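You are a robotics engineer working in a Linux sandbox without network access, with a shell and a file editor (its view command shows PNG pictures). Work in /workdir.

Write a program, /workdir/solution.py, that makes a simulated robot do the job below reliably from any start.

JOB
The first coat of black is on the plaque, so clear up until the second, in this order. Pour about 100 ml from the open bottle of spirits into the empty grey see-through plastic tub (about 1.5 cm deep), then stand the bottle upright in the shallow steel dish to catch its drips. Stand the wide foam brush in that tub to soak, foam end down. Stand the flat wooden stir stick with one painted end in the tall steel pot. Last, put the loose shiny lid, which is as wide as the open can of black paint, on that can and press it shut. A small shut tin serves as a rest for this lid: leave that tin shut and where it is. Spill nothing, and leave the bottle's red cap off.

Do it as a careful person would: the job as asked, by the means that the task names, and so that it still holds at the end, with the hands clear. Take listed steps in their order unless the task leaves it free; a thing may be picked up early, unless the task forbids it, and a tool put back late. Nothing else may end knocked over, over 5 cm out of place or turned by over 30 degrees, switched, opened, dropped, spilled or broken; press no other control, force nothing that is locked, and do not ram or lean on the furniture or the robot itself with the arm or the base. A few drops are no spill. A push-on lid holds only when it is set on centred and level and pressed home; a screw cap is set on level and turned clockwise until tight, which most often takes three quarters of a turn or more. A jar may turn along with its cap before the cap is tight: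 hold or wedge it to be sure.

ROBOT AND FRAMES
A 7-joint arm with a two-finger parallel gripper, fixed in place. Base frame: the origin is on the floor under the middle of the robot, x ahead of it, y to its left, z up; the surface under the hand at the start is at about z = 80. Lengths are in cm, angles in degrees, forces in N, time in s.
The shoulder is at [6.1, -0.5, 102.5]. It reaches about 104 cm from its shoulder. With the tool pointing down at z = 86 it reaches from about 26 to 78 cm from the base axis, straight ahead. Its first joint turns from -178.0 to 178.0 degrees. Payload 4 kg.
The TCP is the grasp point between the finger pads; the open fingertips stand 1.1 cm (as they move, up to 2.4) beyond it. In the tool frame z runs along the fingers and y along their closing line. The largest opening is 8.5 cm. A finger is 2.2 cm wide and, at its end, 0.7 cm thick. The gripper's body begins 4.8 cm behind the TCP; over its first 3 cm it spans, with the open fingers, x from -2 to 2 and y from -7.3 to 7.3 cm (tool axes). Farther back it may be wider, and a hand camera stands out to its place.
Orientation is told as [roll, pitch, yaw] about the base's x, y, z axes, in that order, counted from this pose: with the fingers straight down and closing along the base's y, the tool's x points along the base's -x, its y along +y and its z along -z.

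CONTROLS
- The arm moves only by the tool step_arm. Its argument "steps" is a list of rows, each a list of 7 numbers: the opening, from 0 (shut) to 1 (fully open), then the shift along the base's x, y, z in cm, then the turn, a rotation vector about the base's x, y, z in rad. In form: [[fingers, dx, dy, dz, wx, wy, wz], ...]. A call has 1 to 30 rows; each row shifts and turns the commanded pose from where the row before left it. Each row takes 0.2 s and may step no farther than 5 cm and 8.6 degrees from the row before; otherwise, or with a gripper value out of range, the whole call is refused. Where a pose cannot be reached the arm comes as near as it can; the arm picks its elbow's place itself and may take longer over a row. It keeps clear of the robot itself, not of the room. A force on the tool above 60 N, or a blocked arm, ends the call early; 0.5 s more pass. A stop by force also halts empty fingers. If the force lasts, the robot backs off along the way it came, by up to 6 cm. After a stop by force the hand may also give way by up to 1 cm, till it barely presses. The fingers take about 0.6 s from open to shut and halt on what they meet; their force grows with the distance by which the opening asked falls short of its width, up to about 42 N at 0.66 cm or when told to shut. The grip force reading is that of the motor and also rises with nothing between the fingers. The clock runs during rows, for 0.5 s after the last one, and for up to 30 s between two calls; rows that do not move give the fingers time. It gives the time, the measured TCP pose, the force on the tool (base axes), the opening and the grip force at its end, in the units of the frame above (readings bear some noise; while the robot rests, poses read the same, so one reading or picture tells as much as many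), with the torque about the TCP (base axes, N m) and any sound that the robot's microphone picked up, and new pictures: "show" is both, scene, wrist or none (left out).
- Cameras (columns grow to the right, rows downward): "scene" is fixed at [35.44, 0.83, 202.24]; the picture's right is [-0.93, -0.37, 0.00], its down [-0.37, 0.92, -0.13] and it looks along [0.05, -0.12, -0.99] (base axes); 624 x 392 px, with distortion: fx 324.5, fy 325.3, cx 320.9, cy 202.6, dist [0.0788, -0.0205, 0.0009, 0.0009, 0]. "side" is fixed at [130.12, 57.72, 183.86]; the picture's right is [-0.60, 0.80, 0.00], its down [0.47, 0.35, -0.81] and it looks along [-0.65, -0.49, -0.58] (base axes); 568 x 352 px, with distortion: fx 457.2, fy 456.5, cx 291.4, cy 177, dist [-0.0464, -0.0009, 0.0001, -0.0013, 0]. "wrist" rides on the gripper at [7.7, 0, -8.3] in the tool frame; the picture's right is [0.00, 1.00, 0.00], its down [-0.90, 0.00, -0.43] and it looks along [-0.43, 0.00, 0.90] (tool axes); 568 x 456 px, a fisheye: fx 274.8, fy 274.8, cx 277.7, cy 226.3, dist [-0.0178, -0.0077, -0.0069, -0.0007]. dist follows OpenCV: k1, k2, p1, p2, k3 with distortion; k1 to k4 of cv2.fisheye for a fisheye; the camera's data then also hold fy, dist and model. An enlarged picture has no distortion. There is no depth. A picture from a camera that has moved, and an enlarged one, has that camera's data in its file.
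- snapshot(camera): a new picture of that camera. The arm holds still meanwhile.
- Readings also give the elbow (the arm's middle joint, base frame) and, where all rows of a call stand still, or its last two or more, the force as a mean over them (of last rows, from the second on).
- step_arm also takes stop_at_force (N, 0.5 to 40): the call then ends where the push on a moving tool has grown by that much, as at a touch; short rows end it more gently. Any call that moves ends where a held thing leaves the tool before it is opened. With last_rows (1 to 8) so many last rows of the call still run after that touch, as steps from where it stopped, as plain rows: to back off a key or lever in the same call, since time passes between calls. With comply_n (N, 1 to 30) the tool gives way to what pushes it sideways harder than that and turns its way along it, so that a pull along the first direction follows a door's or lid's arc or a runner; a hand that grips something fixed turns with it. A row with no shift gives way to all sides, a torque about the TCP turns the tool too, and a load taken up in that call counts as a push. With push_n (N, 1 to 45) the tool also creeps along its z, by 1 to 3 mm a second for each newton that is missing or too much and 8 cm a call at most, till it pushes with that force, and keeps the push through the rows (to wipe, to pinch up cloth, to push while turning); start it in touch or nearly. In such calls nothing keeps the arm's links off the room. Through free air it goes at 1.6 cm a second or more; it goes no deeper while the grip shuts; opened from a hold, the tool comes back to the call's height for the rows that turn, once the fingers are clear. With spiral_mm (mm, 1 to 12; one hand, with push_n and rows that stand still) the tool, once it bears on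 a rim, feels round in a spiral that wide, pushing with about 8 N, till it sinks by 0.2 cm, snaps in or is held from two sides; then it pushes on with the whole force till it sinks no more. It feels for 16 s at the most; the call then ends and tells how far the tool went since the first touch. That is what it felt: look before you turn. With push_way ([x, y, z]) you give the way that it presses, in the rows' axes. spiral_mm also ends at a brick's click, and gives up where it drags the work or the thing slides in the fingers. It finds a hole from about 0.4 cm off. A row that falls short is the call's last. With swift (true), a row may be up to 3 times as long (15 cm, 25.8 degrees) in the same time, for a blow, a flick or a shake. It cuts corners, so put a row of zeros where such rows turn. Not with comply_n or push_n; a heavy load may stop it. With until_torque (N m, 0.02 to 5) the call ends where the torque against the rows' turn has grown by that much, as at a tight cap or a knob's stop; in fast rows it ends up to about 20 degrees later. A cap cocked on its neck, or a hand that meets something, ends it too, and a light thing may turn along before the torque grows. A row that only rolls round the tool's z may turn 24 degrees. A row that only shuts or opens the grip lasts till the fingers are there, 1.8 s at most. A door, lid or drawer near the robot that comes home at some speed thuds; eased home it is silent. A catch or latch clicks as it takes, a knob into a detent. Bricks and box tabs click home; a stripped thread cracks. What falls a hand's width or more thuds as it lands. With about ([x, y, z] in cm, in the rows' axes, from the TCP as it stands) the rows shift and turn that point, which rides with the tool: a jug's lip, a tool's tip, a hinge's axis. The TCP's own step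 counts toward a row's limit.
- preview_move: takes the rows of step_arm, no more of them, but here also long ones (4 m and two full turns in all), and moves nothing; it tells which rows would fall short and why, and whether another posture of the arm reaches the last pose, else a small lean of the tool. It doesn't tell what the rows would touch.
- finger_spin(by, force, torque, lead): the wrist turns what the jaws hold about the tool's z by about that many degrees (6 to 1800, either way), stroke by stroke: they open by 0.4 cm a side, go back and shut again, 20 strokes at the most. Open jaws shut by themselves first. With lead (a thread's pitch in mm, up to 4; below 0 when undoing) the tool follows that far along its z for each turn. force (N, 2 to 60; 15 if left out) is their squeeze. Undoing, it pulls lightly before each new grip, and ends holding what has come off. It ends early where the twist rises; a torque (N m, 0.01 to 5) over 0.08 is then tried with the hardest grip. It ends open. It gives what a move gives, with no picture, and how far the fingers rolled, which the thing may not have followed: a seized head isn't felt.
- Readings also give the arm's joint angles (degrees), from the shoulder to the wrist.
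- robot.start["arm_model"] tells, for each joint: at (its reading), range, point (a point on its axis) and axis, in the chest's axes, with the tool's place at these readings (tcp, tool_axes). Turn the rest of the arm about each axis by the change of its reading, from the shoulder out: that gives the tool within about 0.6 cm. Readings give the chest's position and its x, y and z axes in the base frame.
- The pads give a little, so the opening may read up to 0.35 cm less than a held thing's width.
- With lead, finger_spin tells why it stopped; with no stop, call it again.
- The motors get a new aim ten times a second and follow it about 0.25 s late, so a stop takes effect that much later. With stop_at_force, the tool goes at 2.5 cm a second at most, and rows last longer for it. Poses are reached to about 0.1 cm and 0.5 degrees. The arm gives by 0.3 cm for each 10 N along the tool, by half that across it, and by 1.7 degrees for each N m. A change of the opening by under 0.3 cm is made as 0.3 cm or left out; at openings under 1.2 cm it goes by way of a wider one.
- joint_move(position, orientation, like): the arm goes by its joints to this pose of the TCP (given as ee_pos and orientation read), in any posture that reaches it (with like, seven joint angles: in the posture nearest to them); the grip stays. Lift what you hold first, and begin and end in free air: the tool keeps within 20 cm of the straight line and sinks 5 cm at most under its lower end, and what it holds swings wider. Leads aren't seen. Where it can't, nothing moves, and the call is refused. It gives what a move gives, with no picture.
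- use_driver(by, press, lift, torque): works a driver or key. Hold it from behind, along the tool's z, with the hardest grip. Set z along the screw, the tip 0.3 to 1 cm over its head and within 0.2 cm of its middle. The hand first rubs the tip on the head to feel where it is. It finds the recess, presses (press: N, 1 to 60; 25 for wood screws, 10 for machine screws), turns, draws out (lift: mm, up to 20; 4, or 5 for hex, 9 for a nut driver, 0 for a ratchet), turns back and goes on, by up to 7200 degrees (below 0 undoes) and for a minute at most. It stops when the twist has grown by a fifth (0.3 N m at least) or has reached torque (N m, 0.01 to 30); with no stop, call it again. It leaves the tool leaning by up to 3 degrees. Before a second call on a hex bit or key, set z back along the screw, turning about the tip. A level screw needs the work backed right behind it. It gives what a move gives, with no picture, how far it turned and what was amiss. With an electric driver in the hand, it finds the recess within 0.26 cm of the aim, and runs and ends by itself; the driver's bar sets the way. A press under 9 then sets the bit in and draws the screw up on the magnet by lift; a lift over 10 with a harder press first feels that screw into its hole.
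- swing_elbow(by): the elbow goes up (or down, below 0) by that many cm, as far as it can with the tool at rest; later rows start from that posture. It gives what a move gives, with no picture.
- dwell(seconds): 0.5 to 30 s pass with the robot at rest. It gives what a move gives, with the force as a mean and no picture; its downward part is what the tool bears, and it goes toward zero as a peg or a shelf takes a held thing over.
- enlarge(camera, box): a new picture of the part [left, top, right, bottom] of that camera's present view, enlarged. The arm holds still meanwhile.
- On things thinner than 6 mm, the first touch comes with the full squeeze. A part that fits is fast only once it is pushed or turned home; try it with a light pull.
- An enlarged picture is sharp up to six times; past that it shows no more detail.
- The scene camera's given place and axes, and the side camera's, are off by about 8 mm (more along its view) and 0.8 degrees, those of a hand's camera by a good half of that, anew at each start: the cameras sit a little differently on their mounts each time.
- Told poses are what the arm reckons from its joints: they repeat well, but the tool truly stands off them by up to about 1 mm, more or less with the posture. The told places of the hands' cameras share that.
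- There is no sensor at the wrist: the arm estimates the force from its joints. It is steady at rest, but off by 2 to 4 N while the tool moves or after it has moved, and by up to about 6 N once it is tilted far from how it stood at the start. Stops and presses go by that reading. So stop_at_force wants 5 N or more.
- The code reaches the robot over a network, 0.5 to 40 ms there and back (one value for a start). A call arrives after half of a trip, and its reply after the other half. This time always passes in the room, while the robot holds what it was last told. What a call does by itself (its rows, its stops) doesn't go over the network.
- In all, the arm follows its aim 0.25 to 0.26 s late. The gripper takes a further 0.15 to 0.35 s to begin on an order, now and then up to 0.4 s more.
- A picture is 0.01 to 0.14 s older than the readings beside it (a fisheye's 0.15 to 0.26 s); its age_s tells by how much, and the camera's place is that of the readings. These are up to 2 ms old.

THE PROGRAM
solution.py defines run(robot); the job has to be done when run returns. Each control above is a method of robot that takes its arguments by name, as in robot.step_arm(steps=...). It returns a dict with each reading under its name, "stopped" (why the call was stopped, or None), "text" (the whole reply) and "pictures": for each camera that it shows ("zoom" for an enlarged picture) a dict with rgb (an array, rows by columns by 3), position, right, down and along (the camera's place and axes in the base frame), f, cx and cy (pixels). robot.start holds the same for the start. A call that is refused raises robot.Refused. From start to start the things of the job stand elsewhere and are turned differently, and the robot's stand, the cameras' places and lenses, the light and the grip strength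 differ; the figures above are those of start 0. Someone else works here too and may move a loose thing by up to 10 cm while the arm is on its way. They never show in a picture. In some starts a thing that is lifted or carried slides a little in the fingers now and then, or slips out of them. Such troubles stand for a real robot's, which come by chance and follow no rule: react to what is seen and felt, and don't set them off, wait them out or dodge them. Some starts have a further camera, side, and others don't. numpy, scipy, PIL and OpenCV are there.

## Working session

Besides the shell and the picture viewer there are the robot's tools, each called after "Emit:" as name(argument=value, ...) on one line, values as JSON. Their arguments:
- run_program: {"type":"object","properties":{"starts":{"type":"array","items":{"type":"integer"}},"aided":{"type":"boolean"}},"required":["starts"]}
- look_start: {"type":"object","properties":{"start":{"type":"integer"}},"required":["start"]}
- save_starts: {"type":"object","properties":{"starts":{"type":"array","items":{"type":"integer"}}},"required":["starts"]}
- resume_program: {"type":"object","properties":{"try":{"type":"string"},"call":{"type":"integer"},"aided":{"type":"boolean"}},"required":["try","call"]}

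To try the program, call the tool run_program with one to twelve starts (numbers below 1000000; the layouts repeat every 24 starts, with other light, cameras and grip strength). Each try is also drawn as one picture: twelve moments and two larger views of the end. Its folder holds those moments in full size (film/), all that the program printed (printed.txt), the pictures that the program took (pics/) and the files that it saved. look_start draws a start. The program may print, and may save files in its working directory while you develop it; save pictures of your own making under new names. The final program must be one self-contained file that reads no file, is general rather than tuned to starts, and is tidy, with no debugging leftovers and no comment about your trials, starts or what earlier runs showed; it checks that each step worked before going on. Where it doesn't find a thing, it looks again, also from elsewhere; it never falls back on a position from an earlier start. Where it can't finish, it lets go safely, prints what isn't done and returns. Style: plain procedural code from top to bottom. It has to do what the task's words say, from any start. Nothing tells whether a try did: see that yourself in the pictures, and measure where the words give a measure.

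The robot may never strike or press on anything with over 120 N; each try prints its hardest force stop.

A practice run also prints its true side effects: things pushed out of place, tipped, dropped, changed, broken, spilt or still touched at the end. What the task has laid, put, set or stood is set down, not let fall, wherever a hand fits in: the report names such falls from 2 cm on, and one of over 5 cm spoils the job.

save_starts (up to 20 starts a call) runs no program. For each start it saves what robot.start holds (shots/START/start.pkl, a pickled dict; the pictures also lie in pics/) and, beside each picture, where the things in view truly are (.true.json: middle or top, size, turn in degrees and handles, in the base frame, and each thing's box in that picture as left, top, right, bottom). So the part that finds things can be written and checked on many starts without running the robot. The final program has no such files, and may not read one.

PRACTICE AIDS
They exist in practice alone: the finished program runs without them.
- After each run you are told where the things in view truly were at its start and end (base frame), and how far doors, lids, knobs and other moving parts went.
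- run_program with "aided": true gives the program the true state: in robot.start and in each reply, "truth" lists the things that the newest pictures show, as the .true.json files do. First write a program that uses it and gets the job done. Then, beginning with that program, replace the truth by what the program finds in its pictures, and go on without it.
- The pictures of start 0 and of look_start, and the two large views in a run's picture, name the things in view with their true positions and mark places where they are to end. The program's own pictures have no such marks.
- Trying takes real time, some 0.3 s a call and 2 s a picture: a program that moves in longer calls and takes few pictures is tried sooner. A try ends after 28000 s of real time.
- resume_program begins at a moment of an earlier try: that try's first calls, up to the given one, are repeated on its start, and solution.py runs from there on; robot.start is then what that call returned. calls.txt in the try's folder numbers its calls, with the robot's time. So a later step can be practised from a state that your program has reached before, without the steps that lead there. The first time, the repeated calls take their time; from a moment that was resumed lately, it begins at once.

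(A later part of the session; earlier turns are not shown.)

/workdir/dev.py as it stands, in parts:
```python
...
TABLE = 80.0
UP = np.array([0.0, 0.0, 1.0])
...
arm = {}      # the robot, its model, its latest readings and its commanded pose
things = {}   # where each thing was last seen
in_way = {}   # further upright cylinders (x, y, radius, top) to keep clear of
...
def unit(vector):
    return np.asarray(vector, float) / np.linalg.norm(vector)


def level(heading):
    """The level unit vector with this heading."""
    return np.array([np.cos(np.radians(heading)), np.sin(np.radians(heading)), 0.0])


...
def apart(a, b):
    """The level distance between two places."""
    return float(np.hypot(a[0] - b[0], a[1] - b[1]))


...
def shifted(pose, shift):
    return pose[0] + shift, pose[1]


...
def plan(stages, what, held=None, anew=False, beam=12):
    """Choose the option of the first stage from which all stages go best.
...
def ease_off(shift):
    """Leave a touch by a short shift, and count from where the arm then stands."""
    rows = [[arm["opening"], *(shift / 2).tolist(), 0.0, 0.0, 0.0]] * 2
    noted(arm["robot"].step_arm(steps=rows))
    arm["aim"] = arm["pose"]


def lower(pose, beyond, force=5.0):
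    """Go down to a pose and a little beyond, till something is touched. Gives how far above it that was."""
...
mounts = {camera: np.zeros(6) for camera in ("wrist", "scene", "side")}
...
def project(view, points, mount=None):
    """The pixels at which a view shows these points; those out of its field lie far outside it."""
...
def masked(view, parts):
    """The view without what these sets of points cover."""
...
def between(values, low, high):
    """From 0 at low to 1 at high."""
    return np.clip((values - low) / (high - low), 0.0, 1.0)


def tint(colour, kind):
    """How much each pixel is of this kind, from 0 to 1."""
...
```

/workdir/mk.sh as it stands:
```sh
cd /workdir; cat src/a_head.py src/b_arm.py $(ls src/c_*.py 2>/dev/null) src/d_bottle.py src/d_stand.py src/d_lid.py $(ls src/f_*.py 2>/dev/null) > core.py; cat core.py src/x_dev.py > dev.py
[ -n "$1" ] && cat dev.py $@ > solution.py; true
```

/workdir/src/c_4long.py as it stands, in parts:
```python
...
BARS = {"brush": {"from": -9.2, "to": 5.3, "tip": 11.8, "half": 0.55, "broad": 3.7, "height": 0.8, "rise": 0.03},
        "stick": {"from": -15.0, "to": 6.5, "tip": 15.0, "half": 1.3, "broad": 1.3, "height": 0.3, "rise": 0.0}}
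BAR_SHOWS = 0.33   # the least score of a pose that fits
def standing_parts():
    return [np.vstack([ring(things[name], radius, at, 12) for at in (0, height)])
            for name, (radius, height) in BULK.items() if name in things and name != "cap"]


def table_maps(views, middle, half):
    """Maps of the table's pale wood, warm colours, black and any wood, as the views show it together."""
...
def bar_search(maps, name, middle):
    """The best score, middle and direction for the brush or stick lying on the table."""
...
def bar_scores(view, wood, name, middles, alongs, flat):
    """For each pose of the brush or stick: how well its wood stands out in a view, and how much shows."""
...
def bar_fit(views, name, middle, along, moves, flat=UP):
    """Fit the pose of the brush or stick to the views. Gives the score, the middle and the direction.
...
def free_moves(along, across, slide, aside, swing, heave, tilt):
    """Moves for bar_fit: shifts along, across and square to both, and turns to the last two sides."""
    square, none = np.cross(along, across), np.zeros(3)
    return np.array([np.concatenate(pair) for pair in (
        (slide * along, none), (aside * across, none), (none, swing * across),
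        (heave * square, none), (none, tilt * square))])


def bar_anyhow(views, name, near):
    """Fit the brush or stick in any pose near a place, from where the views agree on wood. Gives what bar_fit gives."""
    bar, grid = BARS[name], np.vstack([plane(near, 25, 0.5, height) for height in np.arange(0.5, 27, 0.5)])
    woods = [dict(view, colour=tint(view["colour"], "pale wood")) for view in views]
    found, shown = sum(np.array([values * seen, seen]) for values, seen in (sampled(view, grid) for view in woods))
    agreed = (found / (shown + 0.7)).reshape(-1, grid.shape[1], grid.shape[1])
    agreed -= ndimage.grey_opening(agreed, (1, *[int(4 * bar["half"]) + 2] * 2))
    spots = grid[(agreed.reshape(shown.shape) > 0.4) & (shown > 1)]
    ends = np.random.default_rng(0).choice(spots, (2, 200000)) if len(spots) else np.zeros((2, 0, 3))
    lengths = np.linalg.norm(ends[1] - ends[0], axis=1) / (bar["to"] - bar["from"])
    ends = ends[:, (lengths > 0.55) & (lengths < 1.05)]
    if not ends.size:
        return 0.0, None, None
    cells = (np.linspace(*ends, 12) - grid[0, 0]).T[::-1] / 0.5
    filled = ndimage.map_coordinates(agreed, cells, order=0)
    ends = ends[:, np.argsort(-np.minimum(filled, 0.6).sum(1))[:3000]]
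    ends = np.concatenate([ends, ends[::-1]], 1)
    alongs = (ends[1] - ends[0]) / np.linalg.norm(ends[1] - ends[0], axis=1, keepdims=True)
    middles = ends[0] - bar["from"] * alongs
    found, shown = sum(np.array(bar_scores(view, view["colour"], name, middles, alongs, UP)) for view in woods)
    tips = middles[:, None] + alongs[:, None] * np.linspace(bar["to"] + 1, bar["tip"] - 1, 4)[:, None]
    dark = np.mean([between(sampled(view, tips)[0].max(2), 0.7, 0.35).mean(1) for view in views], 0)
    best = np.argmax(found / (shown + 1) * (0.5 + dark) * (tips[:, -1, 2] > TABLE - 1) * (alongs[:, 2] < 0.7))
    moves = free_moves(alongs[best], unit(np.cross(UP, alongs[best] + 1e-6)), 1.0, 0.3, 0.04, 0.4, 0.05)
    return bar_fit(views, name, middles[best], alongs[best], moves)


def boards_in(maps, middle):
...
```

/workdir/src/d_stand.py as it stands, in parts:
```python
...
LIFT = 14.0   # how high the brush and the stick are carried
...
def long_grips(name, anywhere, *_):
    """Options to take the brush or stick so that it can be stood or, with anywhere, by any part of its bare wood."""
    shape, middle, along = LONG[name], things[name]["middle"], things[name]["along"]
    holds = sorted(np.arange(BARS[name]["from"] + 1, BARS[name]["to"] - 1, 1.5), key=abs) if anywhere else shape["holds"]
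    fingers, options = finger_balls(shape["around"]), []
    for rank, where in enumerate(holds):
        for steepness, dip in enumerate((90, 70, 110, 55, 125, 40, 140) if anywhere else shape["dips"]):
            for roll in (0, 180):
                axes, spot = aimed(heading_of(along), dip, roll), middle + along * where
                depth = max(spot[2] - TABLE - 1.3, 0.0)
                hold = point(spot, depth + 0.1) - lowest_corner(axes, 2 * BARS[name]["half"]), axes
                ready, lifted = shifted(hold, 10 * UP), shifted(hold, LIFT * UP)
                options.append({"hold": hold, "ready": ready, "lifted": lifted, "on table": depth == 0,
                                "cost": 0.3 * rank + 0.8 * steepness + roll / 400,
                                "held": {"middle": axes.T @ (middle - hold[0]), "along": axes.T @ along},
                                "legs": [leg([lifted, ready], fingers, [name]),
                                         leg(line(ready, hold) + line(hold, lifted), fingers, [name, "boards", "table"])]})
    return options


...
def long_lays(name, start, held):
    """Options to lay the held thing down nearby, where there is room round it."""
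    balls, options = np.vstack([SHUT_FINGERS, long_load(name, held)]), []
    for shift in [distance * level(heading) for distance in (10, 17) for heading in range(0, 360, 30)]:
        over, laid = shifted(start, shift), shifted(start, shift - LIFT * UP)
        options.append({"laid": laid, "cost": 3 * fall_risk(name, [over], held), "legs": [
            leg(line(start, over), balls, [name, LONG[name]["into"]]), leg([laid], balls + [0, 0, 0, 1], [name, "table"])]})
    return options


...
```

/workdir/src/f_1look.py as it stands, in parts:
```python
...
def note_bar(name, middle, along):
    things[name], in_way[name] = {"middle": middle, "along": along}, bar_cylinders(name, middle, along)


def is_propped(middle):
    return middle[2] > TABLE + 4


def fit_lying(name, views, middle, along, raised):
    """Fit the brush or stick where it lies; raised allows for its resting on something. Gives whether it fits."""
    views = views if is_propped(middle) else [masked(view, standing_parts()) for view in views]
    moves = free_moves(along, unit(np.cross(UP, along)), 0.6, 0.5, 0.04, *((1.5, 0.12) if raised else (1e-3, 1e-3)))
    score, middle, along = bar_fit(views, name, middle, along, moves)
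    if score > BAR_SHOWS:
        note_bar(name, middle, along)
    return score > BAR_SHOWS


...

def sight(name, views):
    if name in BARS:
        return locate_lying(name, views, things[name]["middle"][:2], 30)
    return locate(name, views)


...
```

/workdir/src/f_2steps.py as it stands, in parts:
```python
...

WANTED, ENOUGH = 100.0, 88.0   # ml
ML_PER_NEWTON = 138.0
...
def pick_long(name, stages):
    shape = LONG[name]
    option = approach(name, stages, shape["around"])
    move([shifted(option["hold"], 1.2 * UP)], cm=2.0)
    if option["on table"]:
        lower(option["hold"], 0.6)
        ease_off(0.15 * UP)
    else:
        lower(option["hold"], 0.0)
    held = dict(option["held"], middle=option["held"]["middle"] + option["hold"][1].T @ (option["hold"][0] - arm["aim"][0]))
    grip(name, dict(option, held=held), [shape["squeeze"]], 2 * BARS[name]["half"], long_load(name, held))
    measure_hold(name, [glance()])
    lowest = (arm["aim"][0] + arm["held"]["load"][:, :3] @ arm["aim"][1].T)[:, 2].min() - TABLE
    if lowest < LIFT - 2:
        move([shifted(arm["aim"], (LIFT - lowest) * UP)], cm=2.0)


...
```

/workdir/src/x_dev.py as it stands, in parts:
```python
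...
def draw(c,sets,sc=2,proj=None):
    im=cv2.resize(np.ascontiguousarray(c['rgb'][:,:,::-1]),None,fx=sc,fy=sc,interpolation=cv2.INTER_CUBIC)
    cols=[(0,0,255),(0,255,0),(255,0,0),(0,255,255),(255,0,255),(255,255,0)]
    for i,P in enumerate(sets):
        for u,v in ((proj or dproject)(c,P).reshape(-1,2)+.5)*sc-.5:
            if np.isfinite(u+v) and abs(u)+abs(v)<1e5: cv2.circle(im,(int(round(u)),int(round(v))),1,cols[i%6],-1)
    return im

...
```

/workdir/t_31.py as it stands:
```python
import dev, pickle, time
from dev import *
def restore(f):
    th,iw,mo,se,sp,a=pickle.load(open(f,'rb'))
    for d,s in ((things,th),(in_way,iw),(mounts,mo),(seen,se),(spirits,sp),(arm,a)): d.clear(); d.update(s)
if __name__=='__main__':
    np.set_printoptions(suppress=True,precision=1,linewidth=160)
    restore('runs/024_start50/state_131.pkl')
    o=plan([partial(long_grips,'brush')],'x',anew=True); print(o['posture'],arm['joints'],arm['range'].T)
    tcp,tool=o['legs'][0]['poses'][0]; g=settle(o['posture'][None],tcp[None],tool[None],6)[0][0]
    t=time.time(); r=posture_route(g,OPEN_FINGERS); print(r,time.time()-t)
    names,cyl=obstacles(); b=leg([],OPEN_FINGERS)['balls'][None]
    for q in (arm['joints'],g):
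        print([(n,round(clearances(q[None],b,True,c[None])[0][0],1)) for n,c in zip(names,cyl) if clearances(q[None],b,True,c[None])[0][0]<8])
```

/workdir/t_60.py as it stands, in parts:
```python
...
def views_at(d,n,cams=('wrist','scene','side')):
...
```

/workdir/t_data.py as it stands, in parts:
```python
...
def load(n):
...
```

```bash
cd /workdir; cat > t_61.py <<'E'
from t_60 import *
d='runs/032_start135'; restore(d+'/state_230.pkl'); arm['held']=None
print(in_way['turntable'],things['stick'],things['pot'])
ims=[]
for n in (261,267,422,427):
    V=views_at(d,n)
    for v in V[:1]+(V[1:] if n==261 else []):
        u=project(v,np.array([18,-68,88.])).astype(int); h=int(22*v['f']/np.linalg.norm(v['position']-[18,-68,88]))
        M=np.float32([[150/h,0,150-u[0]*150/h],[0,150/h,150-u[1]*150/h]])
        c=cv2.warpAffine(v['colour'],M,(300,300),flags=cv2.INTER_CUBIC)
        ims.append(np.vstack([c[:,:,::-1]*200,np.dstack([tint(c,'pale wood')*255]*3),np.dstack([between(c.max(2),.45,.2)*255]*3)]).clip(0,255).astype(np.uint8))
cv2.imwrite('/tmp/m.png',np.hstack(ims))
E
python t_61.py
```

```text
[(np.float64(18.1), np.float64(-71.19999999999999), 13.7, 87.6)] {'middle': array([ 16.54, -65.58,  80.3 ]), 'along': array([ 0.49, -0.87,  0.  ])} [  5.31 -59.02]
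```

View /tmp/m.png

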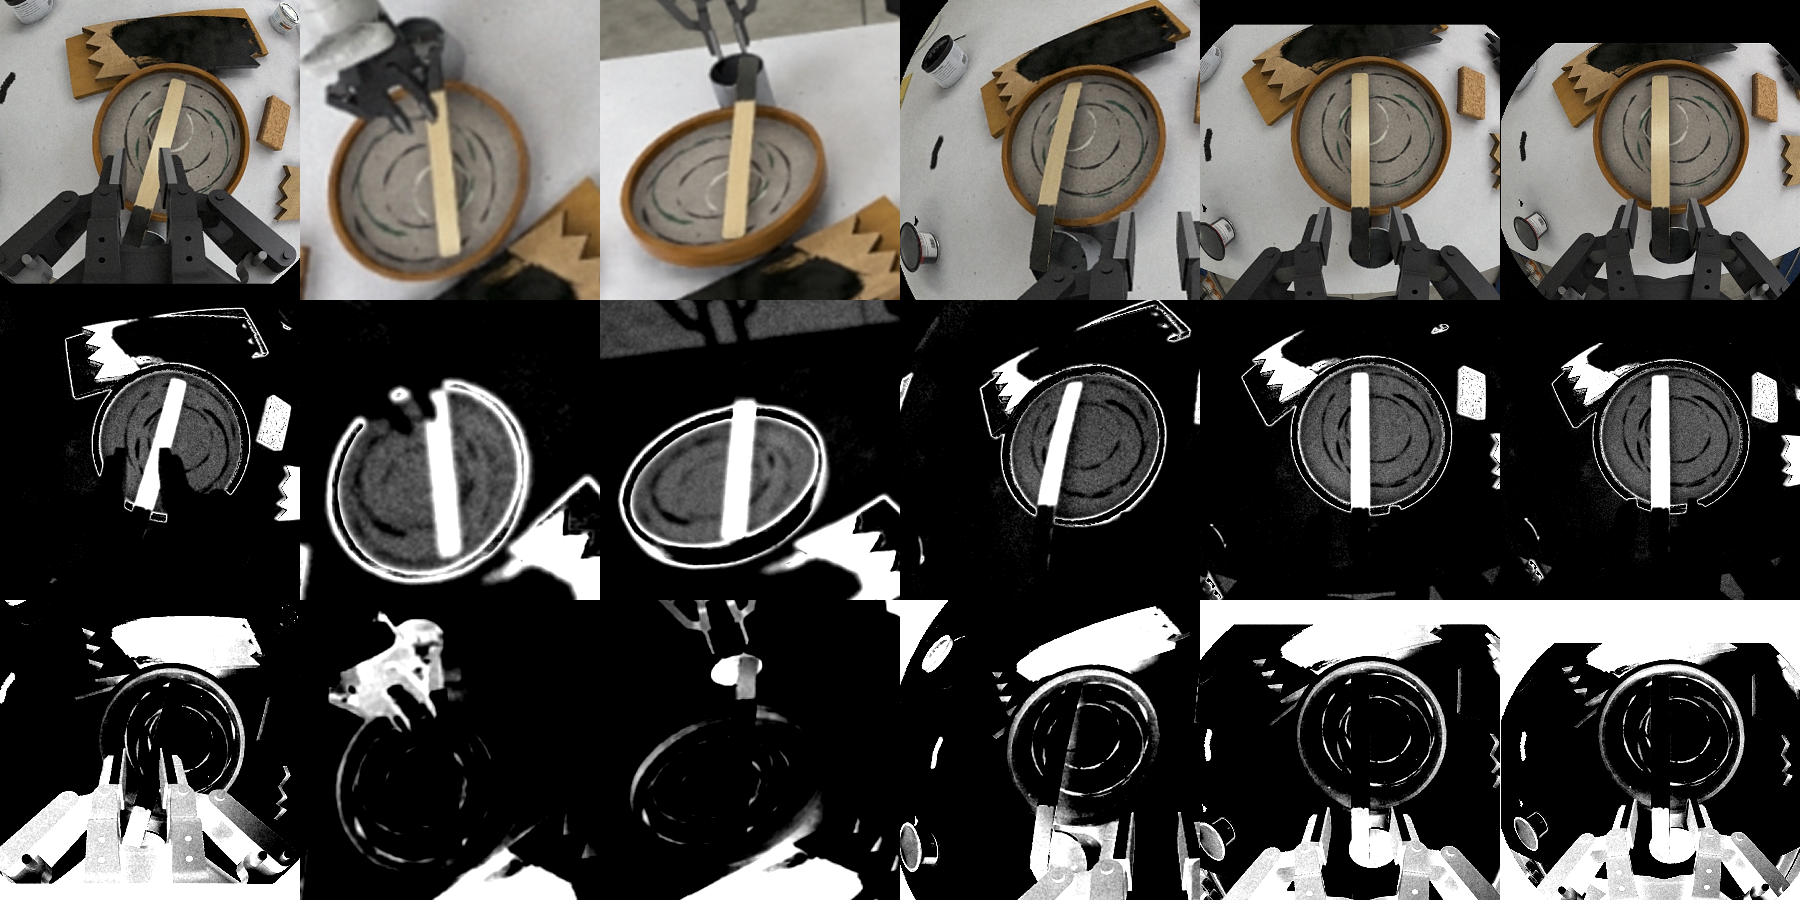

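```bash
cd /workdir; cat > t_62.py <<'E'
from t_60 import *
d='runs/032_start135'; restore(d+'/state_270.pkl'); arm['held']=None
print(things['stick']); name='stick'
for st in ([partial(long_grips,name,False)],[partial(long_grips,name,True)],[partial(long_grips,name,True),partial(long_lays,name)],[partial(long_grips,name,False),partial(long_stands,name),ways_up]):
    try: t=time.time(); o=plan(st,'x',anew=True); print(len(st),o['total'],o['index'],o['held'],time.time()-t)
    except NoWay as e: print(len(st),e)
E
python t_62.py
```

```text
{'middle': array([ 15.93, -67.7 ,  88.86]), 'along': array([-0.66,  0.73,  0.18])}
1 no clear way to x
1 7.808669475116622 74 {'middle': array([-2.75,  0.  ,  3.27]), 'along': array([ 0.86,  0.  , -0.51])} 0.5748870372772217
2 no clear way to x
3 no clear way to x
```

```bash
cd /workdir; python - <<'E'
import re
def sub(f,a,b,n=1):
    s=open(f).read(); assert s.count(a)>=1,(f,a); open(f,'w').write(s.replace(a,b) if n==0 else s.replace(a,b,n))
sub('src/c_4long.py','"half": 1.3, "broad": 1.3, "height": 0.3','"half": 1.35, "broad": 1.35, "height": 0.35')
sub('src/c_4long.py','''    found, shown = sum(np.array(bar_scores(view, view["colour"], name, middles, alongs, UP)) for view in woods)
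    tips = middles[:, None] + alongs[:, None] * np.linspace(bar["to"] + 1, bar["tip"] - 1, 4)[:, None]
    dark = np.mean([between(sampled(view, tips)[0].max(2), 0.7, 0.35).mean(1) for view in views], 0)
    best = np.argmax(found / (shown + 1) * (0.5 + dark) * (tips[:, -1, 2] > TABLE - 1) * (alongs[:, 2] < 0.7))
    moves = free_moves(alongs[best], unit(np.cross(UP, alongs[best] + 1e-6)), 1.0, 0.3, 0.04, 0.4, 0.05)
    return bar_fit(views, name, middles[best], alongs[best], moves)
''','''    found, shown = sum(np.array(bar_scores(view, view["colour"], name, middles, alongs, UP)) for view in woods)
    best = np.argmax(found / (shown + 1) * tip_scores(views, name, middles, alongs))
    moves = free_moves(alongs[best], unit(np.cross(UP, alongs[best] + 1e-6)), 1.0, 0.3, 0.04, 0.4, 0.05)
    score, middle, along = bar_fit(views, name, middles[best], alongs[best], moves)
    middles, alongs = np.array([middle, middle + (bar["from"] + bar["to"]) * along]), np.array([along, -along])
    best = np.argmax(tip_scores(views, name, middles, alongs))
    return score, middles[best], alongs[best]
''')
sub('src/c_4long.py','''def bar_anyhow(''','''def tip_scores(views, name, middles, alongs):
    """For each pose of the brush or stick: how likely it is that the black part is at that end of the wood."""
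    lengths = np.geomspace(0.8, BARS[name]["tip"] - BARS[name]["to"] - 1, 6) + BARS[name]["to"]
    tips = middles[:, None] + alongs[:, None] * lengths[:, None]
    dark, shown = sum(np.array([between(colour.max(2), 0.65, 0.3) * seen, seen]).sum(2)
                      for colour, seen in (sampled(view, tips) for view in views))
    return (0.5 + (dark + 1) / (shown + 2)) * (tips[:, -1, 2] > TABLE - 1) * (alongs[:, 2] < 0.7)


def bar_anyhow(''')
s=open('src/f_1look.py').read()
a=s.index('def fit_lying('); b=s.index('def sight(name')
s=s[:a]+'''def fit_lying(name, views, middle, along):
    """Fit the brush or stick where it lies, at the height and slope given. Gives what bar_fit gives."""
    views = views if is_propped(middle) else [masked(view, standing_parts()) for view in views]
    return bar_fit(views, name, middle, along, free_moves(along, unit(np.cross(UP, along)), 0.6, 0.5, 0.04, 1e-3, 1e-3))


def locate_lying(name, views, near, half):
    """Bring the pose of the lying brush or stick up to date: as it was, or flat on the table. Gives whether it was seen."""
    score, middle, along = fit_lying(name, views, **things[name]) if name in things else (0.0, None, None)
    if score < BAR_SHOWS or not is_propped(middle):
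        likeness_, *flat = bar_search(table_maps(views, near, half), name, near)
        flat = fit_lying(name, views, *flat) if likeness_ > 0.38 else (0.0,)
        if flat[0] > 0.9 * score:
            score, middle, along = flat
    if score > BAR_SHOWS:
        note_bar(name, middle, along)
    return score > BAR_SHOWS


'''.replace('likeness_','found')+s[b:]
open('src/f_1look.py','w').write(s)
sub('src/d_stand.py','''                ready, lifted = shifted(hold, 10 * UP), shifted(hold, LIFT * UP)
                options.append({"hold": hold, "ready": ready, "lifted": lifted, "on table": depth == 0,''','''                ready, lifted = shifted(hold, 10 * UP), shifted(hold, max(LIFT - depth, 10) * UP)
                under = ["boards", "table"] + ["turntable" for tray in in_way.get("turntable", []) if apart(spot, tray) < 9]
                options.append({"hold": hold, "ready": ready, "lifted": lifted,''')
sub('src/d_stand.py','fingers, [name, "boards", "table"])]})','fingers, [name, *under])]})')
sub('src/d_stand.py','''    for shift in [distance * level(heading) for distance in (10, 17) for heading in range(0, 360, 30)]:
        over, laid = shifted(start, shift), shifted(start, shift - LIFT * UP)
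''','''    drop = (start[0] + balls[:, :3] @ start[1].T)[:, 2].min() - TABLE - 0.5
    for shift in [distance * level(heading) for distance in (10, 17, 25, 35) for heading in range(0, 360, 30)]:
        over, laid = shifted(start, shift), shifted(start, shift - drop * UP)
''')
sub('src/f_2steps.py','''    if option["on table"]:
        lower(option["hold"], 0.6)
        ease_off(0.15 * UP)
    else:
        lower(option["hold"], 0.0)
''','''    lower(option["hold"], 0.6)
    ease_off(0.15 * UP)
''')
sub('src/f_2steps.py','WANTED, ENOUGH = 100.0, 88.0','WANTED, ENOUGH = 97.0, 88.0')
E
sh mk.sh src/e11.py; python t_60.py; python t_62.py
cat > t_63.py <<'E'
from t_60 import *
d='runs/032_start135'; restore(d+'/state_230.pkl'); arm['held']=None
for ns in ((261,),(261,267),(293,),(293,302),(297,),(309,),(380,),(380,392),(470,),(507,),(507,516),(552,)):
    V=sum([views_at(d,n) for n in ns],[])
    print(ns,bar_anyhow(V,'stick',np.array([18,-68,80.])),bar_anyhow([v for v in V if v['camera']!='side'],'stick',np.array([18,-68,80.])))
E
python t_63.py; cat t_41.py | head -30
```

```text
{'middle': array([ 52.3 , -19.92,  80.13]), 'along': array([-0.7 , -0.71, -0.01])}
177 (0.9437906742095947, array([ 52.29, -19.93,  80.35]), array([-0.71, -0.71,  0.  ]))
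   True {'middle': array([ 52.26, -19.88,  80.35]), 'along': array([-0.71, -0.71,  0.  ])}
187 (0.8605779409408569, array([ 52.26, -20.19,  80.35]), array([-0.71, -0.71,  0.  ]))
   True {'middle': array([ 52.34, -19.68,  80.35]), 'along': array([-0.71, -0.71, -0.  ])}
191 (0.9500781893730164, array([ 52.33, -19.98,  80.35]), array([-0.71, -0.71,  0.  ]))
   True {'middle': array([ 52.42, -19.62,  80.35]), 'along': array([-0.71, -0.71, -0.  ])}
203 (0.9400392174720764, array([ 47.62, -25.02,  80.35]), array([-0.71, -0.71,  0.  ]))
   True {'middle': array([ 47.8 , -24.7 ,  80.35]), 'along': array([-0.71, -0.71,  0.  ])}
210 (0.9890896081924438, array([ 47.79, -24.7 ,  80.35]), array([-0.71, -0.71,  0.  ]))
   True {'middle': array([ 47.78, -24.76,  80.35]), 'along': array([-0.71, -0.71, -0.  ])}
214 (0.989931583404541, array([ 47.78, -24.77,  80.35]), array([-0.71, -0.71,  0.  ]))
   True {'middle': array([ 47.88, -24.72,  80.35]), 'along': array([-0.71, -0.71, -0.  ])}
224 (0.986016571521759, array([ 47.88, -24.72,  80.35]), array([-0.71, -0.71,  0.  ]))
   True {'middle': array([ 47.82, -24.8 ,  80.35]), 'along': array([-0.71, -0.71, -0.  ])}
{'middle': array([ 15.93, -67.7 ,  88.86]), 'along': array([-0.66,  0.73,  0.18])}
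1 no clear way to x
1 2.547789418626839 5 {'middle': array([-1.12,  0.  ,  0.97]), 'along': array([-0.86, -0.  , -0.51])} 0.3377830982208252
2 6.421167523664891 5 {'middle': array([-1.12,  0.  ,  0.97]), 'along': array([-0.86, -0.  , -0.51])} 0.883253812789917
3 no clear way to x
(261,) (0.5358722372190948, array([ 15.95, -67.72,  89.34]), array([-0.66,  0.72,  0.21])) (0.6116953353399593, array([ 15.63, -67.51,  88.47]), array([-0.67,  0.73,  0.12]))
(261, 267) (0.5322314317337308, array([ 15.83, -67.67,  88.94]), array([-0.66,  0.72,  0.19])) (0.607508552513457, array([ 15.85, -67.68,  88.89]), array([-0.66,  0.73,  0.18]))
(293,) (0.43631355247842973, array([ 16.19, -67.51,  89.7 ]), array([-0.68,  0.72,  0.12])) (0.4153743478769717, array([ 22.11, -73.47,  89.01]), array([ 0.57, -0.74, -0.37]))
(293, 302) (0.4526819599575438, array([ 15.99, -67.53,  89.26]), array([-0.66,  0.73,  0.19])) (0.46899639877475197, array([ 16.14, -67.46,  89.68]), array([-0.69,  0.71,  0.1 ]))
(297,) (0.4539828103090935, array([ 15.94, -67.54,  89.21]), array([-0.66,  0.73,  0.18])) (0.37426164512286003, array([ 24.03, -75.46,  88.65]), array([ 0.63, -0.73, -0.26]))
(309,) (0.42908692098135176, array([ 16.14, -67.52,  89.04]), array([-0.65,  0.73,  0.21])) (0.48369427737931703, array([ 16.41, -67.34,  89.58]), array([-0.64,  0.74,  0.23]))
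(380,) (0.44466412546193723, array([ 15.94, -67.49,  89.2 ]), array([-0.66,  0.73,  0.18])) (0.4750653229528933, array([ 15.94, -67.55,  89.1 ]), array([-0.67,  0.72,  0.18]))
(380, 392) (0.4449864366056442, array([ 16.  , -67.54,  89.12]), array([-0.66,  0.73,  0.19])) (0.478261560885224, array([ 15.99, -67.57,  89.03]), array([-0.66,  0.73,  0.18]))
(470,) (0.41513615213783045, array([ 17.74, -65.35,  87.49]), array([-0.5 ,  0.86,  0.09])) (0.4119287176733186, array([ 16.56, -61.89,  91.05]), array([-0.31,  0.74,  0.59]))
(507,) (0.3800506888326331, array([ 17.69, -65.4 ,  87.46]), array([-0.5 ,  0.86,  0.1 ])) (0.402033895153515, array([ 16.4 , -60.44,  94.33]), array([-0.28,  0.72,  0.63]))
(507, 516) (0.40337088257263787, array([ 17.71, -65.39,  87.52]), array([-0.5 ,  0.86,  0.1 ])) (0.42560740246505907, array([ 17.69, -65.46,  87.34]), array([-0.5 ,  0.86,  0.08]))
(552,) (0.43571889977859024, array([ 17.76, -65.39,  87.55]), array([-0.51,  0.86,  0.08])) (0.42134922872564057, array([ 17.  , -63.13,  89.8 ]), array([-0.36,  0.8 ,  0.47]))
from t_data import *
import glob
def cases(pat='runs/028*/data.pkl'):
    for f in sorted(glob.glob(pat)):
        for i,d in enumerate(pickle.load(open(f,'rb'))):
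            for v in d['views']: v['colour']=np.asarray(v['rgb'],np.float32)/v['white']
            d['id']=f.split('start')[1][:2]+'.'+str(i); d['t']=[v for k,v in d['truth'].items() if NAMES.get(k)==d['name']]
            things.clear(); things.update(d['things']); mounts.update(d['mounts'])
            yield d
def cropv(v,P,half,size=210):
    u,w=project(v,np.array(P,float)); h=half*v['f']/np.linalg.norm(np.array(P)-v['position'])
    M=np.array([[size/2/h,0,size/2-u*size/2/h],[0,size/2/h,size/2-w*size/2/h]])
    return cv2.warpAffine(np.asarray(v['rgb'])[:,:,::-1].copy(),M,(size,size),flags=cv2.INTER_CUBIC)
if __name__=='__main__':
    ims=[]
    for d in cases():
        if d['id'] in ('48.1','51.0','56.0','53.0','55.1'):
            ims+=[cropv(v,d['t'][0]['centre'],20) for v in d['views'][:4]+d['views'][6:8]]
    tile(ims,6)
```

```bash
cd /workdir; cat t_42.py; timeout 560 python t_42.py 2>&1 | cut -c1-170 | tail -40
```

```text
from t_41 import *
for d in cases(sys.argv[1] if len(sys.argv)>1 else 'runs/028*/data.pkl'):
    if not d['t']: continue
    t=d['t'][0]; c=np.array(t['centre']); out=f"{d['id']} {d['name']} z{c[2]-80:.1f} "
    near=things[LONG[d['name']]['into']]
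    for V in (d['views'][:3],d['views'][:4],[d['views'][k] for k in (0,1,3)],d['views']):
        t0=time.time(); s,m,a=bar_anyhow(V,d['name'],near)
        out+='| none ' if m is None else f"| {s:.2f} e{np.linalg.norm(m-c):.1f} y{wrapped(heading_of(a)-t['yaw']):.0f} "
    print(out,flush=True)
48.0 brush z0.8 | 0.76 e0.2 y0 | 0.79 e0.2 y0 | 0.83 e0.2 y0 | 0.66 e0.2 y0 
48.1 brush z6.5 | 0.45 e0.8 y-0 | 0.33 e1.6 y-0 | 0.37 e0.8 y-2 | 0.38 e0.4 y1 
48.2 stick z13.1 | 0.31 e0.4 y-2 | 0.56 e0.1 y-3 | 0.65 e0.3 y-2 | 0.55 e0.2 y-1 
48.3 stick z13.1 | 0.52 e0.2 y-0 | 0.62 e0.1 y0 | 0.71 e0.1 y0 | 0.59 e0.2 y-0 
51.0 brush z11.7 | 0.73 e0.4 y-0 | 0.71 e0.4 y-0 | 0.74 e0.6 y-0 | 0.62 e0.2 y-0 
51.1 brush z11.7 | 0.61 e0.3 y-0 | 0.65 e0.4 y-0 | 0.67 e0.5 y-1 | 0.59 e0.2 y-1 
51.2 stick z-79.8 | 0.19 e107.9 y57 | 0.12 e109.3 y38 | 0.21 e112.4 y43 | 0.11 e108.0 y57 
52.0 brush z0.8 | 0.77 e0.5 y1 | 0.81 e0.3 y1 | 0.83 e0.2 y0 | 0.65 e0.3 y1 
52.1 stick z0.2 | 0.80 e0.2 y-0 | 0.82 e0.1 y-0 | 0.85 e0.3 y-0 | 0.78 e0.2 y-0 
52.2 stick z0.2 | 0.73 e0.2 y0 | 0.82 e0.2 y0 | 0.86 e0.3 y0 | 0.78 e0.2 y0 
52.3 stick z13.1 | 0.64 e0.6 y-2 | 0.76 e0.6 y-2 | 0.83 e0.6 y-1 | 0.71 e0.5 y-1 
53.0 brush z0.8 | 0.57 e6.5 y-4 | 0.63 e0.2 y-0 | 0.36 e20.9 y52 | 0.63 e0.2 y-0 
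53.1 stick z0.2 | 0.63 e0.2 y0 | 0.74 e0.2 y0 | 0.87 e0.3 y0 | 0.65 e0.2 y0 
53.2 stick z0.2 | 0.62 e0.2 y0 | 0.71 e0.2 y-0 | 0.81 e0.8 y-1 | 0.65 e0.2 y-0 
53.3 stick z13.2 | 0.72 e0.1 y0 | 0.77 e0.1 y1 | 0.87 e0.1 y1 | 0.73 e0.1 y1 
54.0 brush z1.0 | 0.73 e0.2 y0 | 0.71 e0.1 y1 | 0.71 e0.2 y1 | 0.58 e0.1 y1 
54.1 brush z0.9 | 0.56 e0.2 y0 | 0.69 e0.3 y-0 | 0.23 e31.4 y-78 | 0.52 e0.2 y0 
54.2 stick z0.2 | 0.83 e0.2 y0 | 0.86 e0.2 y0 | 0.90 e0.1 y0 | 0.79 e0.2 y0 
54.3 stick z0.2 | 0.67 e0.2 y0 | 0.76 e0.1 y1 | 0.80 e0.2 y0 | 0.66 e0.1 y0 
54.4 stick z13.1 | 0.71 e0.2 y-0 | 0.71 e0.1 y-0 | 0.75 e0.1 y-1 | 0.71 e0.1 y-1 
55.0 brush z0.8 | 0.76 e0.2 y0 | 0.75 e0.1 y0 | 0.75 e0.2 y1 | 0.70 e0.2 y0 
55.1 brush z0.8 | 0.34 e0.4 y1 | 0.37 e25.8 y175 | 0.52 e24.6 y178 | 0.39 e0.2 y0 
55.2 stick z0.2 | 0.76 e0.1 y0 | 0.79 e0.2 y0 | 0.85 e0.3 y0 | 0.72 e0.2 y0 
55.3 stick z13.1 | 0.57 e0.1 y1 | 0.62 e0.1 y1 | 0.72 e0.1 y1 | 0.55 e0.2 y0 
56.0 brush z10.2 | 0.82 e0.3 y0 | 0.79 e0.4 y1 | 0.81 e0.5 y0 | 0.72 e0.3 y0 
56.1 brush z10.2 | 0.64 e0.5 y0 | 0.72 e0.3 y1 | 0.71 e0.5 y-1 | 0.67 e0.3 y1 
56.2 stick z0.2 | 0.70 e0.2 y0 | 0.63 e0.4 y0 | 0.71 e0.4 y0 | 0.60 e0.4 y0 
56.3 stick z0.2 | 0.51 e0.3 y0 | 0.51 e0.2 y0 | 0.46 e30.4 y162 | 0.52 e0.6 y-0 
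67.0 brush z0.9 | 0.79 e0.2 y0 | 0.72 e0.1 y-0 | 0.72 e0.1 y-0 | 0.67 e0.2 y-0 
67.1 stick z0.2 | 0.76 e0.2 y0 | 0.80 e0.2 y0 | 0.87 e0.2 y0 | 0.75 e0.2 y0 
67.2 stick z-79.8 | 0.18 e105.9 y79 | 0.20 e113.6 y-149 | 0.15 e111.2 y64 | 0.08 e101.6 y-26 
```

```bash
cd /workdir; cat > t_64.py <<'E'
from t_60 import *
def cases():
    for f in sorted(glob.glob('runs/03[2-9]*/holds.pkl')):
        H=pickle.load(open(f,'rb'))
        for i,h in enumerate(H):
            for v in h['views']: v['colour']=np.asarray(v['rgb'],np.float32)/v['white']
            h['id']=f.split('start')[1].split('/')[0]+'.'+str(i); mounts.update(h['mounts']); arm['pose']=h['pose']; yield h
if __name__=='__main__':
  for h in cases():
    name=h['name']; held=h['held']['pose']; tcp,tool=h['pose']; views=h['views']
    middle, along = tcp + tool @ held["middle"], tool @ held["along"]
    moves = free_moves(along, tool[:, 1], 0.8, 0.1, 0.02, 0.15, 0.12)
    moves[4, :3] = moves[4, 3:] * ((held["middle"] - [0, 0, 1.5]) @ held["along"])
    s0=bar_fit(views,name,middle,along,moves*1e-3,np.cross(along,tool[:,1]))[0]
    s,m,a=bar_fit(views,name,middle,along,moves,np.cross(along,tool[:,1]))
    m,a=tool.T@(m-tcp),tool.T@a; T=h['truth']
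    if name=='brush' and len(T)==2:
        L=8.35; print(h['id'],name,len(views),f'{s0:.2f} {s:.2f}','prior',held['middle']+L*held['along']-T[1],'fit',m+L*a-T[1])
    elif T: print(h['id'],name,len(views),f'{s0:.2f} {s:.2f}','prior',held['middle']-T[0],'fit',m-T[0],'tip change',m+15*a-held['middle']-15*held['along'])
E
python t_64.py | sort -k2,2 -k3,3 -s
```

```text
122.0 brush 1 0.83 0.95 prior [ 0.17 -0.01 -0.27] fit [ 0.73  0.04 -0.98]
129.0 brush 1 0.56 0.98 prior [ 0.08  0.03 -0.36] fit [0.26 0.15 0.17]
130.0 brush 1 0.77 0.96 prior [ 0.29  0.03 -0.17] fit [0.11 0.01 0.73]
131.0 brush 1 0.78 0.93 prior [ 0.11  0.14 -0.01] fit [ 0.27  0.05 -0.46]
132.0 brush 1 0.84 0.97 prior [-0.15  0.06 -0.3 ] fit [ 0.18  0.04 -0.98]
133.0 brush 1 0.82 0.93 prior [ 0.15  0.01 -0.88] fit [-0.07  0.04 -0.1 ]
134.0 brush 1 0.63 0.71 prior [-0.   -0.03  0.1 ] fit [ 0.04 -0.1   0.6 ]
135.0 brush 1 0.69 0.72 prior [ 0.02  0.11 -0.66] fit [-0.06  0.06 -0.87]
136.0 brush 1 0.49 0.75 prior [ 0.15  0.08 -0.13] fit [0.17 0.26 0.09]
137.0 brush 1 0.76 0.87 prior [-0.01 -0.02 -0.79] fit [-0.02 -0.1  -0.78]
138.0 brush 1 0.92 0.95 prior [ 0.32 -0.06 -0.19] fit [ 0.51 -0.08 -0.65]
140.0 brush 1 0.72 0.99 prior [ 0.25  0.02 -0.25] fit [ 0.46  0.04 -0.69]
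129.1 brush 2 0.29 0.57 prior [ 0.07  0.08 -0.26] fit [-0.84  0.26  0.37]
132.1 brush 2 0.47 0.73 prior [-0.15 -0.09 -0.35] fit [-0.03  0.02 -3.53]
133.1 brush 2 0.45 0.69 prior [ 0.27  0.07 -0.86] fit [ 0.73  0.01 -1.88]
134.1 brush 2 0.47 0.61 prior [ 0.01 -0.02  0.03] fit [ 0.14  0.26 -1.44]
136.1 brush 2 0.40 0.52 prior [ 0.13  0.08 -0.1 ] fit [ 0.23  0.24 -1.15]
137.1 brush 2 0.36 0.58 prior [-0.01  0.02 -1.45] fit [ 0.4  -0.01  1.1 ]
122.1 brush 3 0.46 0.57 prior [ 0.3   0.09 -0.7 ] fit [ 0.49  0.03 -1.23]
130.1 brush 3 0.45 0.59 prior [ 0.28  0.02 -0.3 ] fit [-0.41  0.03 -0.88]
131.1 brush 3 0.48 0.59 prior [ 0.16  0.09 -0.03] fit [ 0.41 -0.19 -0.06]
135.1 brush 3 0.67 0.71 prior [-0.06  0.08 -0.82] fit [-0.11  0.12 -0.75]
138.1 brush 3 0.39 0.48 prior [ 0.31 -0.14 -0.2 ] fit [ 0.32 -0.07  0.01]
140.1 brush 3 0.30 0.66 prior [ 0.55  0.1  -0.8 ] fit [ 0.68  0.11 -0.34]
122.2 stick 1 0.92 0.99 prior [ 0.12 -0.03 -0.09] fit [ 0.41 -0.06  0.07] tip change [ 0.28 -0.07  0.64]
129.2 stick 1 0.60 1.00 prior [-0.19  0.09 -0.72] fit [ 0.45  0.19 -0.26] tip change [ 0.64 -0.08  1.29]
130.2 stick 1 0.97 0.99 prior [-0.02 -0.   -0.2 ] fit [ 0.07 -0.01 -0.26] tip change [ 0.09 -0.07 -0.19]
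131.2 stick 1 0.96 0.99 prior [-0.11  0.04 -0.06] fit [-0.01  0.04 -0.11] tip change [ 0.1   0.01 -0.05]
132.2 stick 1 0.93 1.00 prior [ 0.   -0.06 -0.16] fit [ 0.11  0.03 -0.26] tip change [ 0.11  0.15 -0.52]
132.3 stick 1 0.71 0.83 prior [-0.04  0.12 -0.08] fit [-0.23  0.19  0.04] tip change [-0.19  0.2   0.36]
133.2 stick 1 0.87 0.99 prior [-0.3   0.08 -0.07] fit [-0.07  0.09 -0.2 ] tip change [0.23 0.07 0.24]
134.2 stick 1 0.86 0.99 prior [-0.15  0.02  0.03] fit [-0.1  -0.06 -0.11] tip change [ 0.06 -0.04 -0.22]
135.2 stick 1 0.90 0.99 prior [-0.19 -0.06 -0.08] fit [ 0.21 -0.03 -0.18] tip change [ 0.41 -0.03 -0.68]
137.2 stick 1 0.96 0.99 prior [ 0.01  0.05 -0.07] fit [-0.13  0.03 -0.4 ] tip change [ 0.05 -0.09 -1.09]
138.2 stick 1 0.93 0.95 prior [ 0.03 -0.08 -0.22] fit [ 0.06 -0.12 -0.26] tip change [ 0.03 -0.13 -0.05]
140.2 stick 1 0.97 1.01 prior [ 0.07  0.1  -0.18] fit [ 0.32  0.14 -0.35] tip change [ 0.25  0.03 -0.58]
129.3 stick 2 0.39 0.77 prior [-0.26  0.03 -0.61] fit [-0.52  0.19 -0.4 ] tip change [-0.27  0.03  0.08]
132.4 stick 2 0.44 0.51 prior [-0.01  0.06 -0.2 ] fit [-0.09  0.07 -0.06] tip change [-0.08  0.06  0.15]
133.3 stick 2 0.49 0.56 prior [-0.25  0.04  0.03] fit [0.02 0.09 0.18] tip change [0.27 0.1  0.44]
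134.3 stick 2 0.61 0.73 prior [-0.13  0.02  0.03] fit [-0.04 -0.05  0.13] tip change [ 0.09 -0.02  0.23]
137.3 stick 2 0.32 0.55 prior [ 0.14 -0.02 -0.45] fit [ 0.21 -0.03  0.19] tip change [-0.23 -0.03  1.61]
122.3 stick 3 0.68 0.79 prior [-0.24  0.05 -0.16] fit [ 0.09  0.04 -0.09] tip change [ 0.33 -0.04  0.24]
130.3 stick 3 0.49 0.55 prior [-0.1  -0.01 -0.24] fit [-0.3   0.07 -0.12] tip change [-0.2   0.09  0.29]
131.3 stick 3 0.51 0.55 prior [-0.06 -0.08 -0.04] fit [ 0.05 -0.11  0.11] tip change [0.12 0.02 0.13]
138.3 stick 3 0.34 0.45 prior [-0.06 -0.04 -0.26] fit [ 0.16 -0.04  0.22] tip change [ 0.18 -0.03  0.65]
140.3 stick 3 0.37 0.57 prior [-0.12 -0.03 -0.43] fit [-0.21 -0.03 -0.16] tip change [-0.08 -0.    1.08]
```

```bash
cd /workdir; cat > t_65.py <<'E'
from t_64 import *
for h in cases():
    name=h['name']; held=h['held']['pose']; tcp,tool=h['pose']; views=h['views']; T=h['truth']
    if len(views)<2: continue
    out=f"{h['id']} {name} {len(views)} "
    middle, along = tcp + tool @ held["middle"], tool @ held["along"]
    L=8.35*(name=='brush'); t=T[-1]
    out+=f"prior {(held['middle']+L*held['along']-t)[[0,2]]}"
    for sl,ti in ((0.15,0.005),(0.3,0.015),(0.8,0.12)):
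        moves = free_moves(along, tool[:, 1], sl, 0.1, 0.02, 0.1, ti)
        moves[4, :3] = moves[4, 3:] * ((held["middle"] - [0, 0, 1.5]) @ held["along"])
        s,m,a=bar_fit(views,name,middle,along,moves,np.cross(along,tool[:,1]))
        m,a=tool.T@(m-tcp),tool.T@a
        out+=f' | {s:.2f} {(m+L*a-t)[[0,2]]} {np.cross(held["along"],a)[1]:.2f}'
    print(out)
E
python t_65.py | sort -k2,2 -k3,3 -s
cat > t_66.py <<'E'
from t_64 import *
from t_41 import cropv
ims=[]
for h in cases():
    if h['id'] in ('132.1','137.1','134.1','133.1'):
        tcp,tool=h['pose']; T=h['truth']; a=unit(T[1]-T[0]); P=tcp+(T[0]+np.outer(np.linspace(-9.2,11.8,15),a))@tool.T
        for v in h['views']: 
            im=draw(v,[P],1,project); ims.append(cv2.resize(im,(450,360)))
cv2.imwrite('/tmp/m.png',np.vstack([np.hstack(ims[0::2]),np.hstack(ims[1::2])]))
E
python t_66.py
```

```text
129.1 brush 2 prior [ 0.07 -0.26] | 0.51 [0.23 0.2 ] -0.01 | 0.55 [-0.79 -0.11] -0.01 | 0.57 [-0.84  0.36] -0.05
132.1 brush 2 prior [-0.15 -0.35] | 0.57 [-0.49 -0.2 ] 0.00 | 0.58 [-0.18 -0.69] 0.03 | 0.73 [-0.03 -3.29] 0.19
133.1 brush 2 prior [ 0.27 -0.86] | 0.63 [ 0.5  -0.96] 0.00 | 0.66 [ 0.6  -1.44] 0.03 | 0.68 [ 0.72 -1.87] 0.06
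134.1 brush 2 prior [0.01 0.03] | 0.52 [-0.01 -0.17] -0.01 | 0.54 [ 0.08 -0.49] -0.04 | 0.61 [ 0.14 -1.43] -0.11
136.1 brush 2 prior [ 0.13 -0.1 ] | 0.51 [ 0.17 -0.18] -0.00 | 0.52 [ 0.22 -0.2 ] -0.00 | 0.52 [ 0.22 -0.19] -0.00
137.1 brush 2 prior [-0.01 -1.45] | 0.51 [-0.02 -1.52] 0.01 | 0.57 [ 0.03 -1.17] 0.05 | 0.58 [0.29 1.04] 0.23
122.1 brush 3 prior [ 0.3 -0.7] | 0.56 [ 0.29 -0.73] 0.00 | 0.57 [ 0.46 -1.15] 0.03 | 0.57 [ 0.49 -1.22] 0.03
130.1 brush 3 prior [ 0.28 -0.3 ] | 0.52 [ 0.39 -0.18] -0.00 | 0.52 [ 0.39 -0.1 ] -0.01 | 0.59 [-0.41 -0.88] 0.03
131.1 brush 3 prior [ 0.16 -0.03] | 0.56 [0.37 0.09] 0.01 | 0.59 [ 0.4  -0.02] 0.03 | 0.59 [ 0.41 -0.06] 0.03
135.1 brush 3 prior [-0.06 -0.82] | 0.70 [-0.05 -0.63] 0.00 | 0.71 [-0.04 -0.6 ] 0.01 | 0.71 [-0.04 -0.57] 0.01
138.1 brush 3 prior [ 0.31 -0.2 ] | 0.49 [ 0.25 -0.  ] 0.00 | 0.49 [ 0.27 -0.04] 0.01 | 0.48 [-0.25 -0.23] -0.01
140.1 brush 3 prior [ 0.55 -0.8 ] | 0.63 [ 0.76 -1.27] -0.00 | 0.64 [ 0.73 -1.01] -0.03 | 0.65 [ 0.69 -0.35] -0.08
129.3 stick 2 prior [-0.26 -0.61] | 0.77 [-0.51 -0.34] 0.00 | 0.77 [-0.52 -0.42] 0.01 | 0.77 [-0.53 -0.42] 0.01
132.4 stick 2 prior [-0.01 -0.2 ] | 0.51 [-0.07 -0.07] -0.00 | 0.51 [-0.09 -0.07] 0.00 | 0.51 [-0.09 -0.06] 0.00
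133.3 stick 2 prior [-0.25  0.03] | 0.55 [-0.03  0.01] -0.01 | 0.56 [0.01 0.18] -0.02 | 0.56 [0.02 0.18] -0.02
134.3 stick 2 prior [-0.13  0.03] | 0.73 [-0.05  0.13] -0.01 | 0.73 [-0.04  0.13] -0.01 | 0.73 [-0.02  0.13] -0.01
137.3 stick 2 prior [ 0.14 -0.45] | 0.42 [-0.12 -0.23] -0.01 | 0.55 [0.21 0.19] -0.07 | 0.55 [0.22 0.18] -0.07
122.3 stick 3 prior [-0.24 -0.16] | 0.79 [ 0.05 -0.19] -0.00 | 0.79 [ 0.09 -0.1 ] -0.01 | 0.79 [ 0.09 -0.09] -0.01
130.3 stick 3 prior [-0.1  -0.24] | 0.55 [-0.28 -0.12] 0.01 | 0.55 [-0.28 -0.12] 0.01 | 0.55 [-0.29 -0.12] 0.01
131.3 stick 3 prior [-0.06 -0.04] | 0.55 [0.05 0.1 ] -0.00 | 0.55 [0.06 0.1 ] 0.00 | 0.55 [0.06 0.1 ] 0.00
138.3 stick 3 prior [-0.06 -0.26] | 0.36 [-0.12 -0.22] -0.01 | 0.45 [0.16 0.21] -0.01 | 0.44 [0.1  0.21] -0.04
140.3 stick 3 prior [-0.12 -0.43] | 0.53 [-0.07 -0.24] 0.02 | 0.57 [-0.21 -0.16] 0.05 | 0.57 [-0.21 -0.16] 0.05
```

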